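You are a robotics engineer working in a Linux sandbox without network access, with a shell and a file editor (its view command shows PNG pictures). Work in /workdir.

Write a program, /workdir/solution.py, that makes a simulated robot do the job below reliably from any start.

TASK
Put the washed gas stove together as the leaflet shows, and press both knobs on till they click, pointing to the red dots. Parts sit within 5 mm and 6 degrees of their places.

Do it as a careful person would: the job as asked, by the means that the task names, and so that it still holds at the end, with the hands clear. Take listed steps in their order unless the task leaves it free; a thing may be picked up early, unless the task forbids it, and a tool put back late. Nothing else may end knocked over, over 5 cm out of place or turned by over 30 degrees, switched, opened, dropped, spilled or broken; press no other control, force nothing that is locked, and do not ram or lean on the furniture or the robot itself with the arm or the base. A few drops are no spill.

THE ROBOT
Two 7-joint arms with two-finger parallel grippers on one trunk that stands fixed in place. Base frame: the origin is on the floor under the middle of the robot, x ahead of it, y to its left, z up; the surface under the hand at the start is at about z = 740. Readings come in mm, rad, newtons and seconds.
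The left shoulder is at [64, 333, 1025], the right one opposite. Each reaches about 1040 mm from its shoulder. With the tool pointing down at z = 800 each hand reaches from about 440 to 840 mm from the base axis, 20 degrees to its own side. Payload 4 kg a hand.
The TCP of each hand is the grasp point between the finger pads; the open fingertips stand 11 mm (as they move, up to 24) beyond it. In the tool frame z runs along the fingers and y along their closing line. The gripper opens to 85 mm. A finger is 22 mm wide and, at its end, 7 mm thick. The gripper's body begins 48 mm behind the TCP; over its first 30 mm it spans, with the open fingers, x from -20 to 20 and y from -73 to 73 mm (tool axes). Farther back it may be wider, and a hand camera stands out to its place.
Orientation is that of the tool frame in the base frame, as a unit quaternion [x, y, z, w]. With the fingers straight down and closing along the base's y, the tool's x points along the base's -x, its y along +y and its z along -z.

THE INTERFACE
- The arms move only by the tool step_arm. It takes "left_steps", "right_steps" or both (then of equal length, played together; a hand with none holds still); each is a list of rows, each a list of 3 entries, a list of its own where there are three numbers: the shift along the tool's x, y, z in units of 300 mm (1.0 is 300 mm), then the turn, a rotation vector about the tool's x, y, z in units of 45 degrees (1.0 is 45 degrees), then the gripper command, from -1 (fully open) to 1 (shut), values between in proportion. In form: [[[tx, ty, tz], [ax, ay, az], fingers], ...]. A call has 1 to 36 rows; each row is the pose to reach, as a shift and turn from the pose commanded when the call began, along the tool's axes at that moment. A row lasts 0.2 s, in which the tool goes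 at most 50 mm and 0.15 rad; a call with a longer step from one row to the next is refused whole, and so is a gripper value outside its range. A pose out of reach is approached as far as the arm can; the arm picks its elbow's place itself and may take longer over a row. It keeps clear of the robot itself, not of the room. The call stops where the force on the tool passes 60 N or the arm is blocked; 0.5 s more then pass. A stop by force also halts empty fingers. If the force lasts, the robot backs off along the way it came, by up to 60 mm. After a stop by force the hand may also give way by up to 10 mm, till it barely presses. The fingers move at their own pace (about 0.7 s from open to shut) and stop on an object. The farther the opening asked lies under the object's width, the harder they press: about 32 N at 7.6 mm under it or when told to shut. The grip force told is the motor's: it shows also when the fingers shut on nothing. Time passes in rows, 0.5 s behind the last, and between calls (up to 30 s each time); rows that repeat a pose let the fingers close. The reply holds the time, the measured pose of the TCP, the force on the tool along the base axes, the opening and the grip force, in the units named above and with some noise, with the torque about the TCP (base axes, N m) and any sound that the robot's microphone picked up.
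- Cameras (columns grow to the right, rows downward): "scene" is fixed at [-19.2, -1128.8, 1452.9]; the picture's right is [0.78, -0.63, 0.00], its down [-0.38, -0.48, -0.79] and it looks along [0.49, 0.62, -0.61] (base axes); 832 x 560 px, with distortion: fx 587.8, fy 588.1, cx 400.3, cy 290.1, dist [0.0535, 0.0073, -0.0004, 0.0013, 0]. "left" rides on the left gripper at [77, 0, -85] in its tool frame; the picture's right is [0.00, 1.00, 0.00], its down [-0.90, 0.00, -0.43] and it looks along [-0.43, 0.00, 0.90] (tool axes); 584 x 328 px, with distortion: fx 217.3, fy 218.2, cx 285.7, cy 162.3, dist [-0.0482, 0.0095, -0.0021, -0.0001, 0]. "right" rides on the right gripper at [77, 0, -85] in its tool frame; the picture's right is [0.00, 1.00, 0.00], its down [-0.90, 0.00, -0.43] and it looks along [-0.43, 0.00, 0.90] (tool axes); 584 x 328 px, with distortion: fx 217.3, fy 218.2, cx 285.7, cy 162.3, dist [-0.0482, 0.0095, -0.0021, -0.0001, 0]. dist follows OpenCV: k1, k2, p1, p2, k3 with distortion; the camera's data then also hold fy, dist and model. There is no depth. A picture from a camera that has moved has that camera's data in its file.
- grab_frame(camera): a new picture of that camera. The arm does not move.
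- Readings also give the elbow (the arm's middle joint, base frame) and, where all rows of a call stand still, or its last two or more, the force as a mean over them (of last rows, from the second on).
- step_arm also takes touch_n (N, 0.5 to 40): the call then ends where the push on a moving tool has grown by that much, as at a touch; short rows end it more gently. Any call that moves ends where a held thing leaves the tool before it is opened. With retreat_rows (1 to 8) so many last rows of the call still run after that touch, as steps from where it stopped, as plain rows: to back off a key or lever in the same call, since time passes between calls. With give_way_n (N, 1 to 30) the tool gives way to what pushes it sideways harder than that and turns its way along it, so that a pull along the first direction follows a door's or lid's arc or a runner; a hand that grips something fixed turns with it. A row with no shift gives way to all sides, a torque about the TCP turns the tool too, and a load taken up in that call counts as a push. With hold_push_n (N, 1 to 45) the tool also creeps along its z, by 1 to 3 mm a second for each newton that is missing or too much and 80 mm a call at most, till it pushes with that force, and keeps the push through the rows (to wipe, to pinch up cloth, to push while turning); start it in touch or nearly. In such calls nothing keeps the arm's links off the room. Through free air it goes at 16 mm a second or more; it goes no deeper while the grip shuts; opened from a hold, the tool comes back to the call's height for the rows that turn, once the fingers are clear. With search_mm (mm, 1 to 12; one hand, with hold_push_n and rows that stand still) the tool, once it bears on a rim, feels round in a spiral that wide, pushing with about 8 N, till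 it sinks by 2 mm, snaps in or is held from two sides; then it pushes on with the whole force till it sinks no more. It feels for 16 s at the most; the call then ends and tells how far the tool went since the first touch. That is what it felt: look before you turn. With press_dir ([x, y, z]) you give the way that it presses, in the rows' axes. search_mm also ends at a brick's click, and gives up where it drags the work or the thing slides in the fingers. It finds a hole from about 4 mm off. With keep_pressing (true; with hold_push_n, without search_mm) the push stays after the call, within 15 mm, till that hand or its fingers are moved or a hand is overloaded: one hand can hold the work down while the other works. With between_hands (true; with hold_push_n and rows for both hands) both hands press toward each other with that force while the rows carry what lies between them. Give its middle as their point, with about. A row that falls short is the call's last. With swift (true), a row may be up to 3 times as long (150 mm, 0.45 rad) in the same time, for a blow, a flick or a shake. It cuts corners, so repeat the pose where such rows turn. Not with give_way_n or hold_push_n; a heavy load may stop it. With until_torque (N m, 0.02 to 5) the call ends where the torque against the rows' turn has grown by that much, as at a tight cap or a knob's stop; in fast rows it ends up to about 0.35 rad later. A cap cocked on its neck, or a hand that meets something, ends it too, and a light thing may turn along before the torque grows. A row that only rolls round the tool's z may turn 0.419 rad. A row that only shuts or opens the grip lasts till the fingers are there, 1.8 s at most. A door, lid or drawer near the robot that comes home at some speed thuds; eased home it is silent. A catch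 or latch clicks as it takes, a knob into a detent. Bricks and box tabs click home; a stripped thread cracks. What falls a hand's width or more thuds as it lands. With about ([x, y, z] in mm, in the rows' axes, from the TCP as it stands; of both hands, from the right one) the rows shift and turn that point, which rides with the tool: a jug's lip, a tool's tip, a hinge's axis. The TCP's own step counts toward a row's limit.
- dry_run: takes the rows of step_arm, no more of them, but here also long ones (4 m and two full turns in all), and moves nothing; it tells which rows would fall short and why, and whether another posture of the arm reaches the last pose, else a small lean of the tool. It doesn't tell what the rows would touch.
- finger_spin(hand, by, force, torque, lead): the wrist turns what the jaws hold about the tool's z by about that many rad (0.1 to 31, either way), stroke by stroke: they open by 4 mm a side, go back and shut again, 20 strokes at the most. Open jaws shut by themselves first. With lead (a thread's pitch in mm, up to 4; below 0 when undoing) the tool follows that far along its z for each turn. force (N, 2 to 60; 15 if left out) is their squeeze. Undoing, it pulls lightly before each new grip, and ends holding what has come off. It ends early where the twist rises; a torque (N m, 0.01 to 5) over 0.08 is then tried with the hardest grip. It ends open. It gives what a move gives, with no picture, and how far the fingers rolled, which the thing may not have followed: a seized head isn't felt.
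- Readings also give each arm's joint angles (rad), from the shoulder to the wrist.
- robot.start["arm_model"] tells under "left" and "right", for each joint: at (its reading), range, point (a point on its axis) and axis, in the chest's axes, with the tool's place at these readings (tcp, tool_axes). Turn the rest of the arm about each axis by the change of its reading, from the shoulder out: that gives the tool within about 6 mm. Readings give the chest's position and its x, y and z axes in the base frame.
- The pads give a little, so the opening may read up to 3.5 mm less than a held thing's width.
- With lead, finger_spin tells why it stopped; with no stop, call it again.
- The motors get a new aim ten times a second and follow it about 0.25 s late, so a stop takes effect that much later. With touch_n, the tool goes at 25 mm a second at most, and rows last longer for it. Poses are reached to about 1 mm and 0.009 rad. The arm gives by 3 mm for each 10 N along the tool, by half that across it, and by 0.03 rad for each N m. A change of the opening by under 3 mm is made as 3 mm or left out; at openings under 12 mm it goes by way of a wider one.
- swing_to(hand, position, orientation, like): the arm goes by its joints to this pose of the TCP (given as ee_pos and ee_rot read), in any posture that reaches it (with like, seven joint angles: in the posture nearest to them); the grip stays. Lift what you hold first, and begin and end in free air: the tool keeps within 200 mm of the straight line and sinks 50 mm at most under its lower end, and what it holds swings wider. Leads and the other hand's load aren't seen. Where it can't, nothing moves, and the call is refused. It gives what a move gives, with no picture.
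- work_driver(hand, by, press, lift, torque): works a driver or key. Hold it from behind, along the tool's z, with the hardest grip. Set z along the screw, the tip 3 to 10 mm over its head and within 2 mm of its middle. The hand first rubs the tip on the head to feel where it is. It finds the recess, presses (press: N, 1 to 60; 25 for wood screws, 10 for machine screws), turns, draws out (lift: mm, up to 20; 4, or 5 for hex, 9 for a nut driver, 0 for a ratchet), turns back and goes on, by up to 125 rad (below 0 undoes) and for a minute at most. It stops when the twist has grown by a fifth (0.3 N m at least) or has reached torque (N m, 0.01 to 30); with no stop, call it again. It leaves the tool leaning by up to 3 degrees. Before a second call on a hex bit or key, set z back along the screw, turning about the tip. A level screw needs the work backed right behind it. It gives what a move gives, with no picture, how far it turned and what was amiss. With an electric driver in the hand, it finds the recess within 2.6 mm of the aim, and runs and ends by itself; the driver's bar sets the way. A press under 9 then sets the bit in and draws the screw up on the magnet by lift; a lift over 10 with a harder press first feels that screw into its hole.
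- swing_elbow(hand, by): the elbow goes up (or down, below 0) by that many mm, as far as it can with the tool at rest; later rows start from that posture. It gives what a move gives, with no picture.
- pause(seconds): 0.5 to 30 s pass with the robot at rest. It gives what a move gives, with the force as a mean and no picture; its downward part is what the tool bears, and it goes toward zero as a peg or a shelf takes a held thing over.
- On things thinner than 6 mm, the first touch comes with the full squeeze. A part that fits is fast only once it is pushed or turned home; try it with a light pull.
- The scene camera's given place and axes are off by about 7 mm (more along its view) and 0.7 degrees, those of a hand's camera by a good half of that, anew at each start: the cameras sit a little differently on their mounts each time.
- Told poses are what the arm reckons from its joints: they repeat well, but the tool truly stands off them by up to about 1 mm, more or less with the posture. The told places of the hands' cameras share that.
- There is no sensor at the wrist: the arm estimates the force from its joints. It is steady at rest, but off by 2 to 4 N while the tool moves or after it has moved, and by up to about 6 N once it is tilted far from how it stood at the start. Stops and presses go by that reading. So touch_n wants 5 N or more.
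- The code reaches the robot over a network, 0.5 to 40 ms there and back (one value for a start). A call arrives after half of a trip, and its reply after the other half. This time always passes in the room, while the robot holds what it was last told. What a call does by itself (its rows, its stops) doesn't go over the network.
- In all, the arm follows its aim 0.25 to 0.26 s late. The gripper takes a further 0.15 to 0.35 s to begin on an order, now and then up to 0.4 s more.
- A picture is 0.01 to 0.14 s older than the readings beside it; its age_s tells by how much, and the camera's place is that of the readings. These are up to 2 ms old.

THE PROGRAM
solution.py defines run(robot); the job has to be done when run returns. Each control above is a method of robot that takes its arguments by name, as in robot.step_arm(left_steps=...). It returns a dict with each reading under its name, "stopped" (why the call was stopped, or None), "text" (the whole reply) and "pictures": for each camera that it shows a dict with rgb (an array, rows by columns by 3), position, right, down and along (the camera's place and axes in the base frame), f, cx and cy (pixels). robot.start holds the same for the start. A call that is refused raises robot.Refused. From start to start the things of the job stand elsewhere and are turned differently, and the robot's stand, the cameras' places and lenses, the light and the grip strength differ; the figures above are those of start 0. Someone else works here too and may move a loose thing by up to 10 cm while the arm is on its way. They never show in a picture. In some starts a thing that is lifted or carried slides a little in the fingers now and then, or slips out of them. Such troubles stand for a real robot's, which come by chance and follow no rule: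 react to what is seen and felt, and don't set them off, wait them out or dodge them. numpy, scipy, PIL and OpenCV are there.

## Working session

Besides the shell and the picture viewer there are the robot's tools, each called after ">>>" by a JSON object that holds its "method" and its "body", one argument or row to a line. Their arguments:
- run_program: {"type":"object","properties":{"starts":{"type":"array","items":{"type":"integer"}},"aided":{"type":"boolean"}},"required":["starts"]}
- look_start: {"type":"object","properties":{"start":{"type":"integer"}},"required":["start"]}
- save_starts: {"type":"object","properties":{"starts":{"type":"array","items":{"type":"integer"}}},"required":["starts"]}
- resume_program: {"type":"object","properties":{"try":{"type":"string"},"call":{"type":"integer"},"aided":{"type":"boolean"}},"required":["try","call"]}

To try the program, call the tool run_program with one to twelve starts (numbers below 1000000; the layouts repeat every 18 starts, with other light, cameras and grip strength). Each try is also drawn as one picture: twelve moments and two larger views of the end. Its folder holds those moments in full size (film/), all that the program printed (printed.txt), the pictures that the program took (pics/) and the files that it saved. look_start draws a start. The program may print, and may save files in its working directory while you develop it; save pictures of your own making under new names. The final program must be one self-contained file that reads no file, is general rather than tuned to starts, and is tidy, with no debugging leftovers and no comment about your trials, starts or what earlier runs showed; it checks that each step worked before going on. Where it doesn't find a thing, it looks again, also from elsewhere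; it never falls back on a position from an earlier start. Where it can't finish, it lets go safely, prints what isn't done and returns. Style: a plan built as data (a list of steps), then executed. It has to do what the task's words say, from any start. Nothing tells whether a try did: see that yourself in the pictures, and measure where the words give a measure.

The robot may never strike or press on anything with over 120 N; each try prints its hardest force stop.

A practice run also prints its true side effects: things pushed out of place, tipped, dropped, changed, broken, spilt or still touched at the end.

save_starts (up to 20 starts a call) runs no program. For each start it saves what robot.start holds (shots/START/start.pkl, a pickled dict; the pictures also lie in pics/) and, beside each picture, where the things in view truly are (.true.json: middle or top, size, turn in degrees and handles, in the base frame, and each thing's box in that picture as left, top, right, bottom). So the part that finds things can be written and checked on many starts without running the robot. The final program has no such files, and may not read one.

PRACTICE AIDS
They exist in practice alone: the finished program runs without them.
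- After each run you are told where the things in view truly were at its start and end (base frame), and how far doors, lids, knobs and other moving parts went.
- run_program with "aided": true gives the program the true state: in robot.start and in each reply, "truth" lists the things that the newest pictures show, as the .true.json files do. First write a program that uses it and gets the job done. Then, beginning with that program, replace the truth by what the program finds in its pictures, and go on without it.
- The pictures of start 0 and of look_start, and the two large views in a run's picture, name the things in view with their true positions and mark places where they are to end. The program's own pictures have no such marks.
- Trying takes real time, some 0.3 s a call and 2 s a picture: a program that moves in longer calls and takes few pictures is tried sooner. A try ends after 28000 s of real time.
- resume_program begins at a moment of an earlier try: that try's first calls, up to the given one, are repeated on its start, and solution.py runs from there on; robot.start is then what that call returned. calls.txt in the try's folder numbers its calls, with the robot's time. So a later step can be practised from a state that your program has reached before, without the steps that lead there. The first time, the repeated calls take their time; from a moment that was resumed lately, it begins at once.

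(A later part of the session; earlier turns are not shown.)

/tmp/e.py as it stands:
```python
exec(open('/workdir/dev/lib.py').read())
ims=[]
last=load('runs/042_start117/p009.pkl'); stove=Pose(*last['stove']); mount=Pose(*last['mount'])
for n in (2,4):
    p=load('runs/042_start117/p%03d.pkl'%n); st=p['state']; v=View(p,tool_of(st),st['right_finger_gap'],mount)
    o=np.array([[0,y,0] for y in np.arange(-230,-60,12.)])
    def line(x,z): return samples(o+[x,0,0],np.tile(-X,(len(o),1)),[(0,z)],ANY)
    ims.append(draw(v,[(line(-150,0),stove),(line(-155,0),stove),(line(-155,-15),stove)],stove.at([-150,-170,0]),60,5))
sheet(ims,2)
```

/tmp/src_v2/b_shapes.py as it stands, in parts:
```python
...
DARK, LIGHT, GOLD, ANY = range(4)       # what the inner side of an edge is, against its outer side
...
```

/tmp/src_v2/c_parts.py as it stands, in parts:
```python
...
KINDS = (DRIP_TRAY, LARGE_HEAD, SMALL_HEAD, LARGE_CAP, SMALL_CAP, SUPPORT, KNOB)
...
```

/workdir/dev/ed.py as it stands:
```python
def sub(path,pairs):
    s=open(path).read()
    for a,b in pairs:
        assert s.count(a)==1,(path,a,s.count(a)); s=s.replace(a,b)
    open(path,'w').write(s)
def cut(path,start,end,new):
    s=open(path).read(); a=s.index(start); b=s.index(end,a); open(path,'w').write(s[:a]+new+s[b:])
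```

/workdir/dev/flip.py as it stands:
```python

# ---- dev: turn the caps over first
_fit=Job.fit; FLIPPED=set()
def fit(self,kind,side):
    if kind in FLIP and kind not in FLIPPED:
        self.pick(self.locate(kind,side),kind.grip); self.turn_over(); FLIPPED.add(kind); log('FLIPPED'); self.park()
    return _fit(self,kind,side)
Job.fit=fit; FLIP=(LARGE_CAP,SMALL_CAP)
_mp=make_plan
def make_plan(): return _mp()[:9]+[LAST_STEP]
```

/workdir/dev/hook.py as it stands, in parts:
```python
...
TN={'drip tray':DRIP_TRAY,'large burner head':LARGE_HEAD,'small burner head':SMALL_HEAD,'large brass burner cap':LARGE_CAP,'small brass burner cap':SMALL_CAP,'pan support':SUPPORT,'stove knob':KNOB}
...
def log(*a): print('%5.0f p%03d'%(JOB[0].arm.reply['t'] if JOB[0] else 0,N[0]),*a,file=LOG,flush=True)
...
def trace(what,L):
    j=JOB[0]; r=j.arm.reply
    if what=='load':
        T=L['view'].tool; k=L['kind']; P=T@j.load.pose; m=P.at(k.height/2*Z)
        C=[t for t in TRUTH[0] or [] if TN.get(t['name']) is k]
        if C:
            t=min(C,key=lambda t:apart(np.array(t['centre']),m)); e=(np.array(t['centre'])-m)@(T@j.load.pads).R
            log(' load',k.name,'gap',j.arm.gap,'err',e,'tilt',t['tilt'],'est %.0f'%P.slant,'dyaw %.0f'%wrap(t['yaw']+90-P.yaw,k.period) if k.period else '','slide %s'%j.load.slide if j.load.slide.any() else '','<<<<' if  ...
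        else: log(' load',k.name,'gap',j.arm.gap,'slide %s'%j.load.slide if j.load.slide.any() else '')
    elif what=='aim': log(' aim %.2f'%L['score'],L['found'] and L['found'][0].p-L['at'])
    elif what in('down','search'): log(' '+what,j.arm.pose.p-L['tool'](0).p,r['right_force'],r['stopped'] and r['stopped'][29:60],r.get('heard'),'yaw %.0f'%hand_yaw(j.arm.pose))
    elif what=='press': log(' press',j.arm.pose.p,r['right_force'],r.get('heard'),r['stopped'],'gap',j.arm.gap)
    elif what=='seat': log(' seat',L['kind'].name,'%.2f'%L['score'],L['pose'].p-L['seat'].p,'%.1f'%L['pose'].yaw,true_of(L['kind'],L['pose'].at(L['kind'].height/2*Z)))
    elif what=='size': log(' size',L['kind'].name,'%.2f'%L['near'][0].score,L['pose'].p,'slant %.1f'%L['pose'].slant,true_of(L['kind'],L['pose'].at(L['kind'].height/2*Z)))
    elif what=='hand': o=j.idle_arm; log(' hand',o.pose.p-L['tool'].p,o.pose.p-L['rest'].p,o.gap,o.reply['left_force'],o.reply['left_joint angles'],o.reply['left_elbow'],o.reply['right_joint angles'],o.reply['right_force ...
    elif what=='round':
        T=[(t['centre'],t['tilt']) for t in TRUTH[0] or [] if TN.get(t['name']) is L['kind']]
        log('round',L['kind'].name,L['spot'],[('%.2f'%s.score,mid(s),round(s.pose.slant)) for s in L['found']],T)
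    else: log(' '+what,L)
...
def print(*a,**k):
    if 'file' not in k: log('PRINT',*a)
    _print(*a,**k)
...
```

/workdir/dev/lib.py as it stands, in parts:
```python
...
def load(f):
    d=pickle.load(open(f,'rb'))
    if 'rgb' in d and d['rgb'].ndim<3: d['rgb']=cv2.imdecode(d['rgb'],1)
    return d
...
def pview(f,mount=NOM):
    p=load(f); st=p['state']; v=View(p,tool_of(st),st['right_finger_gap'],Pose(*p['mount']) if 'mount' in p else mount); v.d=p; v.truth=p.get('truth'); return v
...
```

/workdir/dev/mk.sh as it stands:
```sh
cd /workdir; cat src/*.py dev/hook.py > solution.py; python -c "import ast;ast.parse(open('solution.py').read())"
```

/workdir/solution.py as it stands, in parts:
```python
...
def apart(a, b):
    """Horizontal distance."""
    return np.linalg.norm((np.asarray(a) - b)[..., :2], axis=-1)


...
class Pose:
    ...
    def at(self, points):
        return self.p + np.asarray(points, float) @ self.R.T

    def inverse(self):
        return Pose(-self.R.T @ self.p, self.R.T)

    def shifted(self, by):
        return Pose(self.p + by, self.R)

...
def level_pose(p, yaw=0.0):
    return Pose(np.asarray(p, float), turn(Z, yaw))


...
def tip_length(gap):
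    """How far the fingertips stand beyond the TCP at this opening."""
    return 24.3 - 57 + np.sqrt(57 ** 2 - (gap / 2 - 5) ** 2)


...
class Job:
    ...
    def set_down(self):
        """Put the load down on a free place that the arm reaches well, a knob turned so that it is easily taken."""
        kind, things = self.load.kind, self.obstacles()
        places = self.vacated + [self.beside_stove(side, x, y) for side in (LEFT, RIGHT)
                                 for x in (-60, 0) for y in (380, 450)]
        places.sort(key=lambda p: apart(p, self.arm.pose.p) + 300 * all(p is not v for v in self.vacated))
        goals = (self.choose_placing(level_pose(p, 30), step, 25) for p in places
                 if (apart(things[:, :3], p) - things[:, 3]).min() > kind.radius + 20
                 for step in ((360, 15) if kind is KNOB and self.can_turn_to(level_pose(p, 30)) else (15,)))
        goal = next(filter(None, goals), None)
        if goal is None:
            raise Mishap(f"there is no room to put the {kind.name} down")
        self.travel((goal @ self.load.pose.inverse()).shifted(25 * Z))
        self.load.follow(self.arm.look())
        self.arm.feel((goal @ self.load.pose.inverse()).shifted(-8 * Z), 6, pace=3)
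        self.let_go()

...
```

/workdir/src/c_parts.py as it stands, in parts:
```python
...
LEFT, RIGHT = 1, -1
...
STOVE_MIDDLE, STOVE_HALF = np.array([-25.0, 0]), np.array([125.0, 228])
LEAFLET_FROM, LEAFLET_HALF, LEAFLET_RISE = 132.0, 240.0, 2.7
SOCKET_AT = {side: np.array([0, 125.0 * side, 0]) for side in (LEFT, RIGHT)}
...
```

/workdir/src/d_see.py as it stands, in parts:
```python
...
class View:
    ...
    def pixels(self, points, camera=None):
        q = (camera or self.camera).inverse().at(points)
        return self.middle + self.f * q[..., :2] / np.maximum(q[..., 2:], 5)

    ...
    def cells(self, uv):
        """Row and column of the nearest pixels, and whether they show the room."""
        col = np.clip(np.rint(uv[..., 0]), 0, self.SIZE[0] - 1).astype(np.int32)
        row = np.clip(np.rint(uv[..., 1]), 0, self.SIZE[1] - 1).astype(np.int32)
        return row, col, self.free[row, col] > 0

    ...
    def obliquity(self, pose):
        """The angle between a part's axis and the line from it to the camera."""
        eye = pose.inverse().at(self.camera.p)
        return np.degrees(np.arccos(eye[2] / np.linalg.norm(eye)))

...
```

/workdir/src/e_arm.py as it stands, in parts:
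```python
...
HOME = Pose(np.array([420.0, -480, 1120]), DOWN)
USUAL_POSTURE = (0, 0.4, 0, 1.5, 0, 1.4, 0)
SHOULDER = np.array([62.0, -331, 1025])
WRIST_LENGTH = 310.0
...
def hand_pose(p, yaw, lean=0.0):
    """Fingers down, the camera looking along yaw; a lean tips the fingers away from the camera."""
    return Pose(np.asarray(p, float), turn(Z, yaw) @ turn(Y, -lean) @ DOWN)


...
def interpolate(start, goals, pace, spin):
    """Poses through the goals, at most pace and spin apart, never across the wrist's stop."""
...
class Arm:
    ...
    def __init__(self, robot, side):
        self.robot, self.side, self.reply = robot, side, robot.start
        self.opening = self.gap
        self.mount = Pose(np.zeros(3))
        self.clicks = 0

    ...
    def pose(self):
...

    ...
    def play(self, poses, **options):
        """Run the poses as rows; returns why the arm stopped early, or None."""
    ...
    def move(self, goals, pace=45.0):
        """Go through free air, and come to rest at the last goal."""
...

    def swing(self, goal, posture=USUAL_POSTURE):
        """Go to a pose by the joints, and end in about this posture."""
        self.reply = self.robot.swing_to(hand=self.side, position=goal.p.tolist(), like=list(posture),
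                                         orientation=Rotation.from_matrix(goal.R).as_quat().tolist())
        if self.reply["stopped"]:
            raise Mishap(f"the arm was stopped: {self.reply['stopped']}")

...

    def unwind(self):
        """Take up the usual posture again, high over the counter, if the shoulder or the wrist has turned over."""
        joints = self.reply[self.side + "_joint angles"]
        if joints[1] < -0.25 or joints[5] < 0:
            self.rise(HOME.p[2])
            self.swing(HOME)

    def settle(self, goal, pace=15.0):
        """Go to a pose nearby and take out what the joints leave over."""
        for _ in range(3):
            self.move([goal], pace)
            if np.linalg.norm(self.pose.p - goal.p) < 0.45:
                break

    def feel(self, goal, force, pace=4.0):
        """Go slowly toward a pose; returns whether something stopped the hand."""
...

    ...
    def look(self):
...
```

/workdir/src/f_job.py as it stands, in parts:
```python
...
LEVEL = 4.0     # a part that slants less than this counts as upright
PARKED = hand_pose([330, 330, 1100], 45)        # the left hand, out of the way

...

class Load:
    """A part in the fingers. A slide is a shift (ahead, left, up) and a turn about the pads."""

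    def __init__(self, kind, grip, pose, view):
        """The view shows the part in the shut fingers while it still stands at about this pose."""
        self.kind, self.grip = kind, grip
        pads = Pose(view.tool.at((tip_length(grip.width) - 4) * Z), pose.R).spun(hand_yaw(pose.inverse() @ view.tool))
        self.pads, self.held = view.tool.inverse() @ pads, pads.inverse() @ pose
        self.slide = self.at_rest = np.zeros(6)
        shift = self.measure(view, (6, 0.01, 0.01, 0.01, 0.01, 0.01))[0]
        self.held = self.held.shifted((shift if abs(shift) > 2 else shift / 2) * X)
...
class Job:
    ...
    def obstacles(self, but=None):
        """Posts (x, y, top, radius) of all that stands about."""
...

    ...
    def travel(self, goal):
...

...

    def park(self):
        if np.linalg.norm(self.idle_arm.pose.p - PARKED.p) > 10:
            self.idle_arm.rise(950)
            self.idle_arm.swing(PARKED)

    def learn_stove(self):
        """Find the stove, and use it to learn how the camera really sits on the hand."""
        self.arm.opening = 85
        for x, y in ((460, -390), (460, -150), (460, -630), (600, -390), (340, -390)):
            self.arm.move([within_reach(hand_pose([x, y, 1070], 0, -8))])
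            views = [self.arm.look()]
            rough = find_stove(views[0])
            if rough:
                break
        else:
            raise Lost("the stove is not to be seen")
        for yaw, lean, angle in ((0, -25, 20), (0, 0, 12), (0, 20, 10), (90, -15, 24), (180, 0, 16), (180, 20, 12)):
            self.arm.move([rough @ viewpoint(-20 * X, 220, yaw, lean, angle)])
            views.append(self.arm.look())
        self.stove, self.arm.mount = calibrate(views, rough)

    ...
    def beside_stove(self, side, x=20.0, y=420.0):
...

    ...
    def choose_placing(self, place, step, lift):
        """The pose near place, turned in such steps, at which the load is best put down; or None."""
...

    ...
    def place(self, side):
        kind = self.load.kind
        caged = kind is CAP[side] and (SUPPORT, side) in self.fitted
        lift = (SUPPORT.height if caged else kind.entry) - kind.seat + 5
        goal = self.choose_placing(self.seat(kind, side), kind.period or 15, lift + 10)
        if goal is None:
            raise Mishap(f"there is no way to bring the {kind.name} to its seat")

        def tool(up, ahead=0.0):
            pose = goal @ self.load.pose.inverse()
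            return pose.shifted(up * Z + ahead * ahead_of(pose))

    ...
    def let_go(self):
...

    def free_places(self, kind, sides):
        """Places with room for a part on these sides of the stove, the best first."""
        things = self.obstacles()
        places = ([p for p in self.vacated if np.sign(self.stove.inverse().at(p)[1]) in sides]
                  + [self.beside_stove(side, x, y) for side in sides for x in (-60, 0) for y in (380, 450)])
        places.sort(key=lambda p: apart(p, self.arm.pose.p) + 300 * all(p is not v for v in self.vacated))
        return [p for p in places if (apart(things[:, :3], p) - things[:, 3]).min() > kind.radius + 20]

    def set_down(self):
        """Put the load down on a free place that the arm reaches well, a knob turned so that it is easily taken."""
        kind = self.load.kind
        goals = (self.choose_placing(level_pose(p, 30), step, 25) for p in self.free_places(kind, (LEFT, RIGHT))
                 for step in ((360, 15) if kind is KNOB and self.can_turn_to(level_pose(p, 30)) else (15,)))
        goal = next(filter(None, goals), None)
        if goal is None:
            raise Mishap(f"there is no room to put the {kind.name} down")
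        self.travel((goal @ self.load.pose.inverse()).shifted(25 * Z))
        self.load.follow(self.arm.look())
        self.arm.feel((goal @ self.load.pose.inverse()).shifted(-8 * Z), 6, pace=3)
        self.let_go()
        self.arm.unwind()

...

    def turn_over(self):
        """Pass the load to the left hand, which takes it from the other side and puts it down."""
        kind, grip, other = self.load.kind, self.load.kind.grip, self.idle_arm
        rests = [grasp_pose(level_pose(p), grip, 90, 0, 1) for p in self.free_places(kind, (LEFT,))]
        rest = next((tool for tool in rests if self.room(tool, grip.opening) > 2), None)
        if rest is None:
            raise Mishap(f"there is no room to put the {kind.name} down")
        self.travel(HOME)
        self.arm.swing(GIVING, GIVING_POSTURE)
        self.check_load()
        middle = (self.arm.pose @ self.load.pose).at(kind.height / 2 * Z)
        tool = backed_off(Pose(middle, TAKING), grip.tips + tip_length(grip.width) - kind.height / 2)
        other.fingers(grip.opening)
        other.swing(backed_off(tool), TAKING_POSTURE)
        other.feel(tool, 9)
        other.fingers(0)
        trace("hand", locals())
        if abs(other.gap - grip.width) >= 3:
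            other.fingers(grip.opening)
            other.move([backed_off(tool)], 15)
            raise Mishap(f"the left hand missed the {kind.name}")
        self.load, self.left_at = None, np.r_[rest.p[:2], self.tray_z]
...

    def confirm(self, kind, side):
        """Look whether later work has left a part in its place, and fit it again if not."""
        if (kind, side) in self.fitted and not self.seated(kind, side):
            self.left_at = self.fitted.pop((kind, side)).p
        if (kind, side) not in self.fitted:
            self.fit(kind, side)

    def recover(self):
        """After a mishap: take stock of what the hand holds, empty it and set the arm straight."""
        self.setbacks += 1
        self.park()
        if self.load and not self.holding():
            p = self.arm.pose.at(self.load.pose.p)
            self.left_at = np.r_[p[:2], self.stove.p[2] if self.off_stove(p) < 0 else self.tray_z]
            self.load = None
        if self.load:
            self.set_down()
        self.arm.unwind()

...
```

View /workdir/pics/a.png

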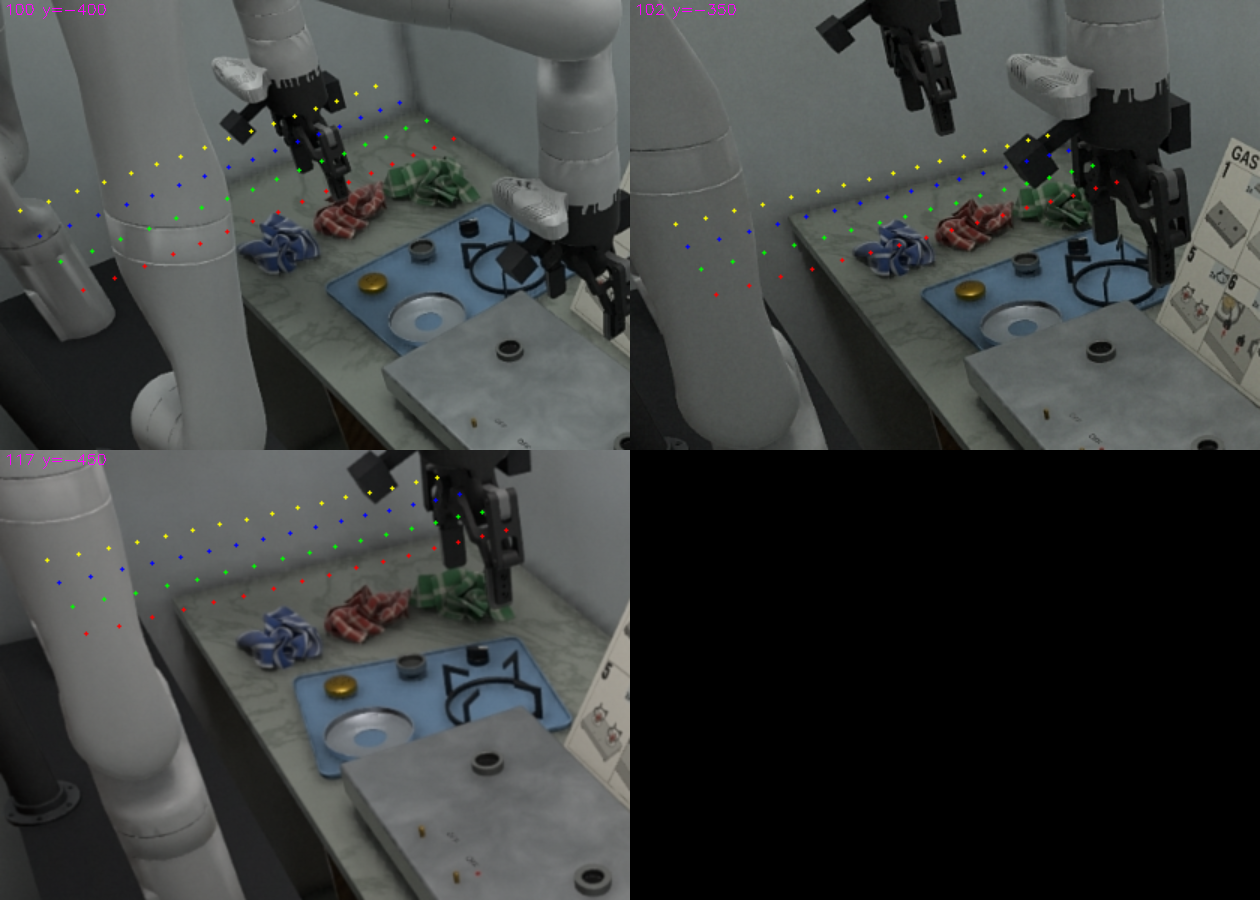

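```bash
cd /workdir && sed -i 's/042_start117/042_start3/g' /tmp/e.py && python /tmp/e.py && echo ok
```

```text
ok
```

View /workdir/pics/a.png

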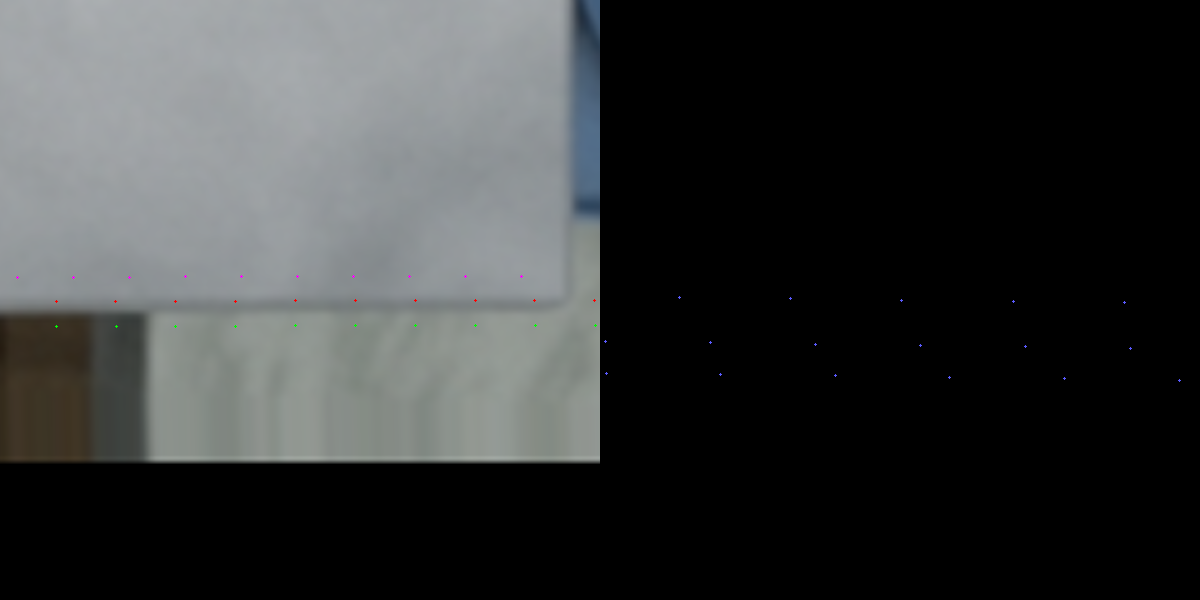

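```bash
cd /workdir && python - <<'E'
exec(open('dev/ed.py').read())
f='src/f_job.py'
cut(f,'PARKED = ','\n\nclass Load','')
cut(f,'    def park(self):','    def learn_stove','''    def park(self):
        self.idle_arm.move([hand_pose([330, 330, 1100], 45)])

''')
cut(f,'    def turn_over(self):','    def confirm','''    def turn_over(self):
        """Swing the load round between the pads, down past the stove's front edge and then in over it; let it go."""
        r, pivot = self.load.kind.radius, Pose((tip_length(self.load.grip.width) - 6) * Z)
        for yaw, way in ((0, [(-0.7 * r, 30), (-0.7 * r, -5), (-15, -0.7 * r), (-50, -0.7 * r)]),
                         (180, [(-50, 0.65 * r), (10, 0.65 * r), (r + 5, 14)])):
            tools = [self.stove @ hand_pose(FREE_EDGE + x * X + z * Z, yaw) @ pivot.inverse() for x, z in way]
            self.travel(tools[0])
            self.arm.move(tools[1:], 4)
            trace("flip", locals())
        self.arm.feel(self.arm.pose.shifted(-10 * Z), 6, pace=3)
        trace("flip", locals())
        self.let_go()

''')
sub(f,[('''        self.setbacks += 1
        self.park()
''','''        self.setbacks += 1
''')])
cut(f,'    def free_places(self','    def set_down','')
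sub(f,[('''        kind = self.load.kind
        goals = (self.choose_placing(level_pose(p, 30), step, 25) for p in self.free_places(kind, (LEFT, RIGHT))
''','''        kind, things = self.load.kind, self.obstacles()
        places = self.vacated + [self.beside_stove(side, x, y) for side in (LEFT, RIGHT)
                                 for x in (-60, 0) for y in (380, 450)]
        places.sort(key=lambda p: apart(p, self.arm.pose.p) + 300 * all(p is not v for v in self.vacated))
        goals = (self.choose_placing(level_pose(p, 30), step, 25) for p in places
                 if (apart(things[:, :3], p) - things[:, 3]).min() > kind.radius + 20
''')])
sub('src/c_parts.py',[('LEAFLET_FROM, LEAFLET_HALF','FREE_EDGE = np.array([-155.0, -185, 0])     # on the front edge, away from all parts\nLEAFLET_FROM, LEAFLET_HALF')])
cut('src/e_arm.py','    def swing(self','    def settle','''    def unwind(self):
        """Take up the usual posture again, high over the counter, if the shoulder or the wrist has turned over."""
        joints = self.reply[self.side + "_joint angles"]
        if joints[1] < -0.25 or joints[5] < 0:
            high = self.pose.shifted(max(0.0, HOME.p[2] - self.pose.p[2]) * Z)
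            self.play(interpolate(self.pose, [high], 45, 7.5) + [high] * 2)
            self.reply = self.robot.swing_to(hand=self.side, position=HOME.p.tolist(), like=self.first_posture,
                                             orientation=Rotation.from_matrix(HOME.R).as_quat().tolist())

''')
sub('src/e_arm.py',[('USUAL_POSTURE = (0, 0.4, 0, 1.5, 0, 1.4, 0)\n',''),
('        self.opening = self.gap\n','        self.opening = self.gap\n        self.first_posture = list(self.reply[side + "_joint angles"])\n')])
sub('dev/hook.py',[("    elif what=='round':","    elif what=='flip': j.arm.look(); log(' flip gap',j.arm.gap,r['right_force'],j.stove.inverse().at(j.arm.pose.p),[(j.stove.inverse().at(t['centre']).round(),t['tilt']) for t in TRUTH[0] or [] if TN.get(t['name']) is j.load.kind])\n    elif what=='round':")])
sub('dev/flip.py',[("; self.park()","")])
E
sh dev/mk.sh; cat dev/flip.py >> solution.py; sed -n 1,8p src/f_job.py
```

```text
# ----------------------------------------------------------------------------- the job

LEVEL = 4.0     # a part that slants less than this counts as upright


class Load:
    """A part in the fingers. A slide is a shift (ahead, left, up) and a turn about the pads."""
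```

>>> {"method": "run_program", "body": {
  "starts": [3],
  "aided": true
}}

```text
start 3: the program ran to its end; ended at 686 s after 362 calls; force stops 0; side effects: none; picture: runs/043_start3/film.png
truly, at the start (base frame, mm): gas stove middle [400.0, -351.0, 784.0], turned -90.0 degrees; drip tray middle [327.0, -698.0, 750.0], turned -49.0 degrees; large burner head middle [411.0, -850.0, 757.0], turned -49.0 degrees; large brass burner cap middle [302.0, -832.0, 754.0], turned -49.0 degrees; pan support middle [510.0, -727.0, 770.0], turned -49.0 degrees; drip tray middle [351.0, 6.0, 750.0], turned -43.0 degrees; small burner head middle [441.0, 154.0, 757.0], turned -43.0 degrees; small brass burner cap middle [331.0, 141.0, 754.0], turned -43.0 degrees; pan support middle [535.0, 27.0, 770.0], turned -43.0 degrees; stove knob middle [515.0, -863.0, 756.0], turned -69.0 degrees; stove knob middle [546.0, 163.0, 756.0], turned -113.0 degrees; blue tray middle [422.0, -765.0, 745.0], turned -94.0 degrees; light blue tray middle [449.0, 70.0, 745.0], turned -88.0 degrees; leaflet middle [698.0, -349.0, 873.0], turned -89.0 degrees
truly, at the end (base frame, mm): gas stove middle [400.0, -350.0, 784.0], turned -90.0 degrees; drip tray middle [425.0, -466.0, 821.0], turned -48.0 degrees; large burner head middle [424.0, -216.0, 830.0], turned -49.0 degrees; large brass burner cap middle [424.0, -217.0, 847.0], turned -47.0 degrees; pan support middle [510.0, -727.0, 770.0], turned -49.0 degrees; drip tray middle [424.0, -216.0, 821.0], turned -43.0 degrees; small burner head middle [424.0, -467.0, 830.0], turned -43.0 degrees; small brass burner cap middle [423.0, -467.0, 847.0], turned -117.0 degrees; pan support middle [535.0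, 27.0, 770.0], turned -43.0 degrees; stove knob middle [515.0, -863.0, 756.0], turned -69.0 degrees; stove knob middle [546.0, 163.0, 756.0], turned -113.0 degrees; blue glass cloth middle [331.0, 327.0, 760.0], its own corners [[372.0, 265.0, 753.0], [301.0, 303.0, 741.0], [293.0, 368.0, 741.0], [387.0, 340.0, 757.0]], 21% lying open; red dishcloth middle [479.0, 338.0, 757.0], its own corners [[489.0, 346.0, 741.0], [453.0, 308.0, 741.0], [463.0, 406.0, 755.0], [538.0, 378.0, 741.0]], 21% lying open; leaflet middle [698.0, -349.0, 873.0], turned -89.0 degrees; blue tray middle [422.0, -766.0, 745.0], turned -94.0 degrees
fit the large burner cap on the left: the large burner cap had to be turned over
fit the small burner cap on the right: the small burner cap is no longer where it was
fit the small burner cap on the right: the small burner cap had to be turned over
The stove is put together.
```

```bash
cd /workdir && grep -nE "flip|FLIP|holes|PRINT|round|size (large|small) burner cap|heard" runs/043_start3/log.txt | cut -c1-210
```

```text
42:  186 p039  size large burner cap 0.92 [ 302.8 -831.3  744.5] slant 2.7 true-est [-0.4 -0.5 -0.5] tilt 0
43:  192 p040  holes 0.431
44:  206 p041  flip gap 58.4 [-0.1, 1.0, -1.3] [-205.3 -184.7   -8.3] [(array([-209., -185.,  -19.]), 52)]
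45:  222 p042  flip gap 57.9 [-1.3, 0.6, -2.6] [-121.4 -185.    23.7] [(array([-116., -185.,   20.]), 153)]
46:  223 p043  flip gap 57.9 [-1.2, 0.3, -0.7] [-121.1 -185.2   23.3] [(array([-115., -185.,   19.]), 154)]
47:  227 p043 FLIPPED
48:  241 p047 round large burner cap [ 302.2 -526.9  815. ] [('0.90', array([ 312.5, -527.1,  823.6]), 4)] [([314.0, -527.0, 825.0], 180)]
50:  266 p048  size large burner cap 0.91 [ 314.9 -526.3  811.6] slant 6.6 true-est [ 0.1 -0.1  3.5] tilt 180
51:  273 p049  holes 0.041
54:  292 p052  size large burner cap 0.87 [ 324.3 -698.7  746.7] slant 1.6 true-est [ 1.4 -0.2 -2.7] tilt 180
55:  298 p053  holes 0.035
56:  311 p054  flip gap 57.9 [-0.9, 0.4, -1.8] [-205.  -185.    -8.6] [(array([-208., -185.,  -19.]), 118)]
57:  325 p055  flip gap 57.9 [-1.9, 0.1, 6.0] [-119.9 -185.3   26.6] [(array([-115., -185.,   18.]), 21)]
58:  327 p056  flip gap 57.9 [-0.1, -0.5, 1.0] [-118.3 -186.    19.7] [(array([-113., -186.,   12.]), 3)]
59:  331 p056 PRINT fit the large burner cap on the left: the large burner cap had to be turned over
60:  344 p060 round large burner cap [ 307.1 -527.6  811.9] [('0.85', array([ 311.9, -528.1,  824.2]), 4)] [([313.0, -528.0, 825.0], 0)]
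62:  369 p061  size large burner cap 0.87 [ 313.9 -526.5  812.7] slant 7.0 true-est [-0.  -0.7  2.4] tilt 0
63:  376 p062  holes 0.487
66:  395 p065  size large burner cap 0.90 [ 326.1 -698.7  744.9] slant 2.5 true-est [ 0.3 -0.  -0.9] tilt 0
67:  401 p066  holes 0.360
76:  429 p072  size small burner cap 0.84 [331.1 140.6 743.9] slant 1.4 true-est [-0.   0.7  0.1] tilt 0
77:  435 p073  holes 0.644
78:  452 p074  flip gap 47.7 [0.2, -0.1, -1.5] [-204.3 -185.6   -1.7] [(array([-205., -186.,  -16.]), 51)]
79:  466 p075  flip gap 47.2 [-4.8, -0.8, 19.3] [-124.6 -185.2   30.2] [(array([-126., -185.,   25.]), 91)]
80:  468 p076  flip gap 46.7 [-0.8, -1.3, 0.4] [-123.1 -185.3   22. ] [(array([-125., -185.,   25.]), 91)]
81:  472 p076 FLIPPED
82:  486 p080 round small burner cap [ 302.1 -526.9  811.4] [('0.78', array([ 298.1, -526.5,  837.5]), 86)] [([299.0, -527.0, 839.0], 91)]
84:  509 p081 PRINT fit the small burner cap on the right: the small burner cap is no longer where it was
86:  536 p085 round small burner cap [ 308.1 -526.2  836.8] [('0.76', array([ 301.4, -526.8,  837.7]), 72)] [([299.0, -527.0, 839.0], 91)]
88:  558 p086  size small burner cap 0.79 [ 310.8 -526.2  835. ] slant 72.1 true-est [-2.4  0.3  0.9] tilt 91
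89:  564 p087  holes 0.051
92:  584 p090  size small burner cap 0.86 [ 327.9 -697.2  745.9] slant 0.5 true-est [ 2.   0.2 -1.9] tilt 180
93:  591 p091  holes 0.036
94:  604 p092  flip gap 47.2 [-0.6, -1.0, -1.7] [-204.7 -184.7   -2.2] [(array([-205., -185.,  -16.]), 123)]
95:  618 p093  flip gap 47.2 [-1.9, 0.8, 8.5] [-125.5 -185.4   30.7] [(array([-124., -185.,   19.]), 40)]
96:  620 p094  flip gap 47.2 [-0.9, 0.2, -1.3] [-125.4 -185.4   29.2] [(array([-124., -185.,   18.]), 30)]
97:  624 p094 PRINT fit the small burner cap on the right: the small burner cap had to be turned over
98:  637 p098 round small burner cap [ 298.9 -526.9  818.9] [('0.78', array([ 306. , -526.8,  826. ]), 1)] [([306.0, -527.0, 825.0], 0)]
100:  659 p099  size small burner cap 0.85 [ 305.9 -526.8  816. ] slant 0.6 true-est [ 0.  -0.3 -1. ] tilt 0
101:  666 p100  holes 0.665
108:  686 p104 PRINT The stove is put together.
```

```bash
cd /workdir && python - <<'E'
exec(open('dev/ed.py').read())
sub('src/f_job.py',[('''[(-0.7 * r, 30), (-0.7 * r, -5), (-15, -0.7 * r), (-50, -0.7 * r)]),
                         (180, [(-50, 0.65 * r), (10, 0.65 * r), (r + 5, 14)])):''','''[(-0.7 * r, 30), (-0.7 * r, -5), (-14, -0.7 * r), (-14, -r), (-50, -r)]),
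                         (180, [(-50, 10), (-10, 10), (5, 13), (r + 15, 13)])):''')])
sub('src/c_parts.py',[('[-155.0, -185, 0]','[-154.0, -185, 0]')])
E
sh dev/mk.sh; cat dev/flip.py >> solution.py; python - <<'E'
import json,glob
for i in range(100,118):
    try: d=json.load(open(f'/workdir/shots/{i}/pics/000_scene.true.json'))['things']
    except Exception as e: continue
    print(i,[ (t['centre'][:2],t['yaw']) for t in d if t['name']=='gas stove'],end='; ')
E
```

```text
100 [([450.0, -400.0], -90.0)]; 101 [([450.0, -401.0], -90.0)]; 102 [([450.0, -350.0], -90.0)]; 103 [([450.0, -351.0], -90.0)]; 104 [([450.0, -351.0], -90.0)]; 105 [([450.0, -451.0], -90.0)]; 106 [([500.0, -401.0], -90.0)]; 107 [([450.0, -351.0], -90.0)]; 108 [([450.0, -350.0], -90.0)]; 109 [([450.0, -350.0], -90.0)]; 110 [([450.0, -351.0], -90.0)]; 111 [([400.0, -350.0], -90.0)]; 112 [([500.0, -351.0], -90.0)]; 113 [([450.0, -351.0], -90.0)]; 114 [([400.0, -351.0], -90.0)]; 115 [([450.0, -401.0], -90.0)]; 116 [([400.0, -401.0], -90.0)]; 117 [([400.0, -450.0], -90.0)]; 
```

>>> {"method": "run_program", "body": {
  "starts": [117,102],
  "aided": true
}}

```text
start 117: the program ran to its end; ended at 610 s after 316 calls; force stops 0; side effects: none; picture: runs/044_start117/film.png
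truly, at the start (base frame, mm): gas stove middle [400.0, -450.0, 784.0], turned -90.0 degrees; drip tray middle [388.0, -784.0, 750.0], turned -52.0 degrees; large burner head middle [465.0, -940.0, 757.0], turned -52.0 degrees; large brass burner cap middle [357.0, -917.0, 754.0], turned -52.0 degrees; pan support middle [570.0, -821.0, 770.0], turned -52.0 degrees; drip tray middle [354.0, -79.0, 750.0], turned -55.0 degrees; small burner head middle [473.0, 46.0, 757.0], turned -55.0 degrees; small brass burner cap middle [363.0, 56.0, 754.0], turned -55.0 degrees; pan support middle [539.0, -98.0, 770.0], turned -55.0 degrees; stove knob middle [569.0, -957.0, 756.0], turned -72.0 degrees; stove knob middle [578.0, 33.0, 756.0], turned -125.0 degrees; light blue tray middle [463.0, -38.0, 745.0], turned -100.0 degrees; green tea towel middle [640.0, 219.0, 760.0], its own corners [[711.0, 229.0, 741.0], [598.0, 242.0, 741.0], [620.0, 144.0, 755.0], [695.0, 129.0, 743.0]], 17% lying open; red dishcloth middle [479.0, 238.0, 757.0], its own corners [[489.0, 246.0, 741.0], [453.0, 208.0, 741.0], [463.0, 306.0, 755.0], [538.0, 278.0, 741.0]], 21% lying open; leaflet middle [674.0, -449.0, 873.0], turned -88.0 degrees; blue glass cloth middle [331.0, 227.0, 760.0], its own corners [[372.0, 165.0, 753.0], [301.0, 203.0, 741.0], [293.0, 268.0, 741.0], [387.0, 240.0, 757.0]], 21% lying open
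truly, at the end (base frame, mm): gas stove middle [402.0, -450.0, 784.0], turned -90.0 degrees; drip tray middle [427.0, -566.0, 821.0], turned -51.0 degrees; large burner head middle [425.0, -317.0, 830.0], turned -51.0 degrees; large brass burner cap middle [425.0, -317.0, 847.0], turned -44.0 degrees; pan support middle [570.0, -821.0, 770.0], turned -52.0 degrees; drip tray middle [426.0, -316.0, 821.0], turned -55.0 degrees; small burner head middle [426.0, -566.0, 830.0], turned -55.0 degrees; small brass burner cap middle [426.0, -566.0, 847.0], turned -80.0 degrees; pan support middle [539.0, -98.0, 770.0], turned -55.0 degrees; stove knob middle [569.0, -957.0, 756.0], turned -72.0 degrees; stove knob middle [578.0, 33.0, 756.0], turned -125.0 degrees; blue glass cloth middle [331.0, 227.0, 760.0], its own corners [[372.0, 165.0, 753.0], [301.0, 203.0, 741.0], [293.0, 268.0, 741.0], [387.0, 240.0, 757.0]], 21% lying open; leaflet middle [674.0, -449.0, 873.0], turned -88.0 degrees; red dishcloth middle [479.0, 238.0, 757.0], its own corners [[489.0, 246.0, 741.0], [453.0, 208.0, 741.0], [463.0, 306.0, 755.0], [538.0, 278.0, 741.0]], 21% lying open; blue tray middle [480.0, -856.0, 745.0], turned -97.0 degrees
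fit the large burner cap on the left: the large burner cap had to be turned over
fit the small burner cap on the right: the small burner cap had to be turned over
The stove is put together.

start 102: the program ran to its end; ended at 620 s after 325 calls; force stops 0; side effects: none; picture: runs/044_start102/film.png
truly, at the start (base frame, mm): gas stove middle [450.0, -350.0, 784.0], turned -90.0 degrees; drip tray middle [430.0, -685.0, 750.0], turned -57.0 degrees; large burner head middle [491.0, -847.0, 757.0], turned -57.0 degrees; large brass burner cap middle [386.0, -814.0, 754.0], turned -57.0 degrees; pan support middle [607.0, -740.0, 770.0], turned -57.0 degrees; drip tray middle [457.0, 6.0, 750.0], turned -41.0 degrees; small burner head middle [541.0, 158.0, 757.0], turned -41.0 degrees; small brass burner cap middle [432.0, 139.0, 754.0], turned -41.0 degrees; pan support middle [640.0, 34.0, 770.0], turned -41.0 degrees; stove knob middle [593.0, -875.0, 756.0], turned -77.0 degrees; stove knob middle [645.0, 170.0, 756.0], turned -111.0 degrees; light blue tray middle [552.0, 73.0, 745.0], turned -86.0 degrees
truly, at the end (base frame, mm): gas stove middle [452.0, -350.0, 784.0], turned -90.0 degrees; drip tray middle [477.0, -465.0, 821.0], turned -57.0 degrees; large burner head middle [475.0, -216.0, 830.0], turned -57.0 degrees; large brass burner cap middle [474.0, -216.0, 847.0], turned -62.0 degrees; pan support middle [607.0, -740.0, 770.0], turned -57.0 degrees; drip tray middle [475.0, -215.0, 821.0], turned -40.0 degrees; small burner head middle [477.0, -465.0, 830.0], turned -40.0 degrees; small brass burner cap middle [476.0, -465.0, 847.0], turned -52.0 degrees; pan support middle [640.0, 34.0, 770.0], turned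 -41.0 degrees; stove knob middle [593.0, -875.0, 756.0], turned -77.0 degrees; stove knob middle [645.0, 170.0, 756.0], turned -111.0 degrees; blue glass cloth middle [381.0, 327.0, 760.0], its own corners [[422.0, 266.0, 753.0], [350.0, 303.0, 741.0], [343.0, 368.0, 741.0], [437.0, 340.0, 757.0]], 21% lying open; red dishcloth middle [529.0, 338.0, 757.0], its own corners [[539.0, 346.0, 741.0], [503.0, 308.0, 741.0], [513.0, 406.0, 755.0], [588.0, 378.0, 741.0]], 21% lying open; leaflet middle [730.0, -311.0, 873.0], turned -89.0 degrees; blue tray middle [515.0, -765.0, 745.0], turned -102.0 degrees
fit the large burner cap on the left: the large burner cap had to be turned over
fit the small burner cap on the right: the small burner cap had to be turned over
The stove is put together.
```

```bash
cd /workdir && grep -hE "flip|FLIP|holes|round|heard" runs/044_start*/log.txt | sed 's/array//g; s/burner //' | cut -c1-170
```

```text
  191 p040  holes 0.339
  206 p041  flip gap 58.8 [-0.2, -1.2, -1.0] [-204.3 -185.   -16.9] [(([-207., -185.,  -30.]), 75)]
  221 p042  flip gap 58.0 [-1.1, -1.5, 3.3] [-109.3 -184.9   26.6] [(([-109., -185.,   14.]), 166)]
  222 p043  flip gap 58.0 [-0.6, -1.1, 0.1] [-108.8 -184.9   22.3] [(([-108., -185.,   10.]), 179)]
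  226 p043 FLIPPED
  240 p047 round large cap [ 365.8 -525.1  814.2] [('0.86', ([ 367.9, -525.4,  823.7]), 3)] [([368.0, -525.0, 825.0], 180)]
  269 p049  holes 0.046
  282 p050  flip gap 58.0 [1.1, 0.3, -1.3] [-203.9 -184.7  -16.7] [(([-209., -185.,  -28.]), 115)]
  297 p051  flip gap 58.0 [-1.0, -2.0, 5.0] [-110.1 -185.    26.2] [(([-103., -185.,   17.]), 23)]
  298 p052  flip gap 58.0 [0.8, -1.3, 0.8] [-107.3 -184.9   19.6] [(([ -99., -185.,   11.]), 4)]
  316 p056 round large cap [ 368.2 -525.   812.1] [('0.78', ([ 376.8, -525.2,  825.6]), 2)] [([377.0, -525.0, 825.0], 0)]
  352 p058  holes 0.318
  384 p065  holes 0.471
  402 p066  flip gap 47.2 [0.8, -0.5, 0.7] [-203.6 -184.5   -9.5] [(([-208., -185.,  -24.]), 50)]
  417 p067  flip gap 47.2 [-1.2, -0.7, 5.8] [-115.2 -184.2   28.4] [(([-114., -185.,   14.]), 164)]
  419 p068  flip gap 47.2 [0.3, 0.4, 1.3] [-114.6 -184.6   24.5] [(([-112., -185.,   10.]), 178)]
  423 p068 FLIPPED
  436 p072 round small cap [ 361.3 -524.7  814.3] [('0.86', ([ 364.3, -525. ,  823.5]), 4)] [([364.0, -525.0, 825.0], 180)]
  464 p074  holes 0.053
  490 p078  holes 0.050
  504 p079  flip gap 47.2 [0.7, -0.8, 1.0] [-204.3 -185.1   -9.2] [(([-207., -185.,  -24.]), 133)]
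  519 p080  flip gap 47.2 [-1.9, 0.0, 3.5] [-114.7 -184.8   28.9] [(([-113., -185.,   18.]), 41)]
  520 p081  flip gap 47.2 [-0.8, -1.9, 0.6] [-113.9 -184.6   28.4] [(([-112., -185.,   18.]), 39)]
  538 p085 round small cap [ 362.  -524.9  818.7] [('0.82', ([ 372.9, -523.5,  822.2]), 11)] [([373.0, -524.0, 825.0], 0)]
  572 p087  holes 0.457
  600 p091  holes 0.485
  196 p041  holes 0.507
  211 p042  flip gap 58.5 [1.3, -1.7, -0.7] [-204.3 -185.1  -17.1] [(([-210., -186.,  -28.]), 63)]
  226 p043  flip gap 58.1 [-3.9, -1.2, 3.4] [-109.2 -185.3   25.7] [(([-103., -185.,   14.]), 169)]
  227 p044  flip gap 58.1 [-1.7, -1.4, 1.6] [-107.7 -185.2   22.1] [(([-101., -185.,   11.]), 179)]
  231 p044 FLIPPED
  244 p048 round large cap [ 317.4 -626.9  813.4] [('0.83', ([ 323.3, -627.1,  823.8]), 1)] [([324.0, -627.0, 825.0], 180)]
  275 p050  holes 0.089
  287 p051  flip gap 58.1 [1.3, -2.7, -2.3] [-204.2 -184.9  -16.9] [(([-208., -185.,  -27.]), 119)]
  302 p052  flip gap 58.1 [-2.6, -3.0, 4.0] [-108.5 -185.2   26. ] [(([-104., -185.,   18.]), 22)]
  304 p053  flip gap 58.1 [-0.4, -2.0, 0.8] [-105.3 -185.2   19.9] [(([-100., -185.,   13.]), 5)]
  322 p057 round large cap [ 319.9 -627.   811.8] [('0.84', ([ 325.5, -626.6,  825.9]), 0)] [([326.0, -627.0, 825.0], 0)]
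  361 p059  holes 0.581
  395 p066  holes 0.744
  413 p067  flip gap 47.2 [0.9, -1.6, -2.5] [-204.2 -185.1   -9.2] [(([-207., -185.,  -22.]), 50)]
  429 p068  flip gap 47.2 [-3.4, -0.4, 5.1] [-115.5 -185.6   28.9] [(([-113., -185.,   16.]), 159)]
  430 p069  flip gap 47.2 [-0.2, -0.7, -0.4] [-114.2 -185.4   24.9] [(([-111., -185.,   12.]), 177)]
  434 p069 FLIPPED
  448 p073 round small cap [ 310.4 -627.2  814.8] [('0.85', ([ 314.4, -627.6,  824.2]), 5)] [([314.0, -627.0, 825.0], 180)]
  483 p075  holes 0.081
  508 p079  holes 0.083
  522 p080  flip gap 47.2 [1.4, -0.6, -1.8] [-204.1 -185.5   -9. ] [(([-206., -186.,  -23.]), 127)]
  538 p081  flip gap 47.2 [-2.0, -2.4, 3.9] [-114.7 -184.8   29.2] [(([-113., -185.,   19.]), 40)]
  539 p082  flip gap 47.2 [-0.4, -1.6, 0.0] [-114.2 -184.5   28.9] [(([-112., -184.,   19.]), 39)]
  556 p086 round small cap [ 311.3 -626.2  818.4] [('0.80', ([ 321.6, -626. ,  825.8]), 0)] [([322.0, -626.0, 825.0], 0)]
  588 p088  holes 0.749
```

```bash
cd /workdir && cat dev/holes.py; ls -d runs/*/ | wc -l; ls runs/*/p040.pkl | wc -l; df -h /workdir | tail -1
```

```text
exec(open('/workdir/dev/lib.py').read())
from multiprocessing import Pool
KN={k.name:k for k in KINDS}
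def stat(v,kind,pose):
    grey=v.tones[...,LIGHT]
    dips=cv2.morphologyEx(grey,cv2.MORPH_BLACKHAT,np.ones((7,7),np.uint8))/v.level
    row,col,free=v.cells(v.pixels(pose.at(spots(19,*(kind.radius*np.linspace(0.2,0.55,8)),step=6))))
    return np.percentile(dips[row,col],[96,98])
def one(d):
    out=[]
    for f in sorted(glob.glob(d+'/p[0-9]*.pkl')):
        p=pickle.load(open(f,'rb'))
        if not p.get('load') or 'cap' not in p['load'][0]: continue
        v=pview(f); kind=KN[p['load'][0]]; pose=v.tool@Pose(*p['load'][2])
        out.append((*stat(v,kind,pose),f[5:],kind.name[:5],round(v.obliquity(pose)),round(v.gap)))
    return out
if __name__=='__main__':
    R=sum(Pool(2).map(one,sorted(glob.glob('runs/02[0-9]_*')+glob.glob('runs/03[0256]_*')),1),[])
    R.sort(key=lambda r:r[1]); print(len(R))
    for r in R[:34]: print('%.3f %.3f'%r[:2],*r[2:])
    print(np.percentile([r[1] for r in R],[10,50,90]))
130
76
/dev/vda        252G  7.7G   74G  10% /
```

```bash
cd /workdir && cat > dev/holes2.py <<'E'
exec(open('/workdir/dev/lib.py').read())
from multiprocessing import Pool
KN={k.name:k for k in KINDS}
def stats(v,kind,pose):
    out=[]
    row,col,free=v.cells(v.pixels(pose.at(kind.holes)))
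    for s in (0,0.6,0.9,1.2):
        g=v.tones[...,LIGHT]
        if s: g=cv2.GaussianBlur(g,(0,0),s)
        dips=cv2.morphologyEx(g,cv2.MORPH_BLACKHAT,np.ones((7,7),np.uint8))/v.level
        out.append(np.percentile(dips[row,col],98))
    return out
def one(d):
    out=[]
    fs=sorted(glob.glob(d+'/p[0-9]*.pkl'))
    for f,g in zip(fs,fs[1:]):
        p=pickle.load(open(f,'rb'))
        if p.get('load') or 'by' not in p or p['by'][0] not in('pick','grasp'): continue
        q=pickle.load(open(g,'rb'))
        if not q.get('load') or 'cap' not in q['load'][0]: continue
        v=pview(f); kind=KN[q['load'][0]]; pose=v.tool@Pose(*q['load'][2])
        T=[t['tilt'] for t in p.get('truth') or [] if TN.get(t['name']) is kind]
        out.append((*stats(v,kind,pose),f[5:],kind.name[:5],round(v.obliquity(pose)),T))
    return out
if __name__=='__main__':
    R=sum(Pool(2).map(one,sorted(glob.glob('runs/0[234]*_*')),1),[])
    R.sort(key=lambda r:r[0]); print(len(R))
    for r in R[:36]: print('%.3f %.3f %.3f %.3f'%r[:4],*r[4:])
E
time python dev/holes2.py
```

```text
163
0.017 0.013 0.010 0.007 037_start8/p056.pkl large 38 [180]
0.017 0.012 0.009 0.007 037_start8/p052.pkl large 38 [180]
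0.019 0.012 0.008 0.005 036_start8/p057.pkl large 30 [180]
0.020 0.015 0.011 0.009 036_start8/p062.pkl large 39 [180]
0.020 0.014 0.011 0.009 036_start8/p067.pkl large 38 [180]
0.022 0.015 0.010 0.006 036_start8/p052.pkl large 38 [180]
0.023 0.016 0.012 0.008 036_start8/p072.pkl large 38 [180]
0.030 0.022 0.017 0.012 037_start3/p079.pkl large 42 [180]
0.033 0.023 0.016 0.012 037_start3/p057.pkl large 35 [180]
0.033 0.026 0.020 0.015 037_start3/p094.pkl large 36 [180]
0.034 0.025 0.020 0.015 032_start13/p090.pkl small 36 []
0.034 0.026 0.020 0.014 037_start3/p068.pkl large 36 [179]
0.035 0.025 0.018 0.012 037_start3/p083.pkl large 35 [179]
0.035 0.026 0.020 0.015 043_start3/p053.pkl large 34 [180]
0.036 0.027 0.019 0.014 037_start3/p105.pkl large 35 [180]
0.036 0.028 0.021 0.016 043_start3/p091.pkl small 34 [180]
0.037 0.029 0.021 0.015 032_start13/p086.pkl small 29 []
0.040 0.028 0.020 0.016 036_start13/p060.pkl large 29 [180]
0.041 0.030 0.023 0.016 043_start3/p049.pkl large 27 [180]
0.041 0.029 0.021 0.015 036_start13/p065.pkl large 30 [180]
0.045 0.035 0.027 0.020 036_start13/p075.pkl large 29 [180]
0.046 0.034 0.027 0.021 044_start102/p049.pkl large 36 [180]
0.046 0.040 0.038 0.035 036_start13/p055.pkl large 29 [180]
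0.046 0.035 0.025 0.017 036_start13/p080.pkl large 30 [180]
0.047 0.037 0.032 0.028 037_start3/p072.pkl large 70 [180]
0.050 0.037 0.029 0.023 044_start102/p078.pkl small 36 [180]
0.051 0.037 0.029 0.021 043_start3/p087.pkl small 3 [91]
0.052 0.046 0.039 0.031 037_start8/p060.pkl large 73 [180]
0.053 0.043 0.034 0.029 044_start102/p074.pkl small 36 [180]
0.054 0.044 0.034 0.030 037_start3/p087.pkl large 70 [180]
0.054 0.050 0.042 0.041 037_start3/p109.pkl large 70 [180]
0.056 0.049 0.041 0.033 036_start13/p070.pkl large 29 [180]
0.057 0.042 0.034 0.028 037_start3/p061.pkl large 70 [180]
0.059 0.046 0.043 0.033 037_start3/p098.pkl large 69 [180]
0.081 0.062 0.048 0.036 044_start117/p075.pkl small 37 [180]
0.083 0.065 0.050 0.039 044_start117/p079.pkl small 37 [180]
real	0m18.185s
user	0m18.364s
sys	0m13.709s
```

```bash
cd /workdir && sed -i 's/R\[:36\]/R[36:52]/' dev/holes2.py && python dev/holes2.py
```

```text
163
0.089 0.068 0.052 0.039 044_start117/p050.pkl large 37 [180]
0.136 0.118 0.097 0.080 037_start8/p045.pkl large 74 [0]
0.140 0.122 0.107 0.090 036_start13/p050.pkl large 73 [0]
0.175 0.141 0.104 0.079 037_start3/p050.pkl large 71 [0]
0.180 0.137 0.108 0.089 036_start8/p044.pkl large 74 [0]
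0.208 0.172 0.135 0.106 022_start10/p062.pkl large 49 [20]
0.222 0.188 0.158 0.128 022_start2/p148.pkl large 44 [0]
0.250 0.210 0.172 0.134 030_start206/p040.pkl large 35 []
0.261 0.223 0.188 0.152 036_start13/p046.pkl large 37 [1]
0.261 0.223 0.180 0.134 030_start211/p040.pkl large 35 []
0.262 0.226 0.185 0.147 029_start161/p040.pkl large 36 []
0.263 0.230 0.194 0.156 022_start2/p176.pkl large 37 [0]
0.263 0.229 0.183 0.140 029_start128/p042.pkl large 33 []
0.267 0.230 0.190 0.145 022_start6/p064.pkl large 43 [1]
0.275 0.232 0.195 0.157 022_start2/p167.pkl large 37 [0]
0.285 0.241 0.199 0.154 024_start46/p040.pkl large 36 []
```

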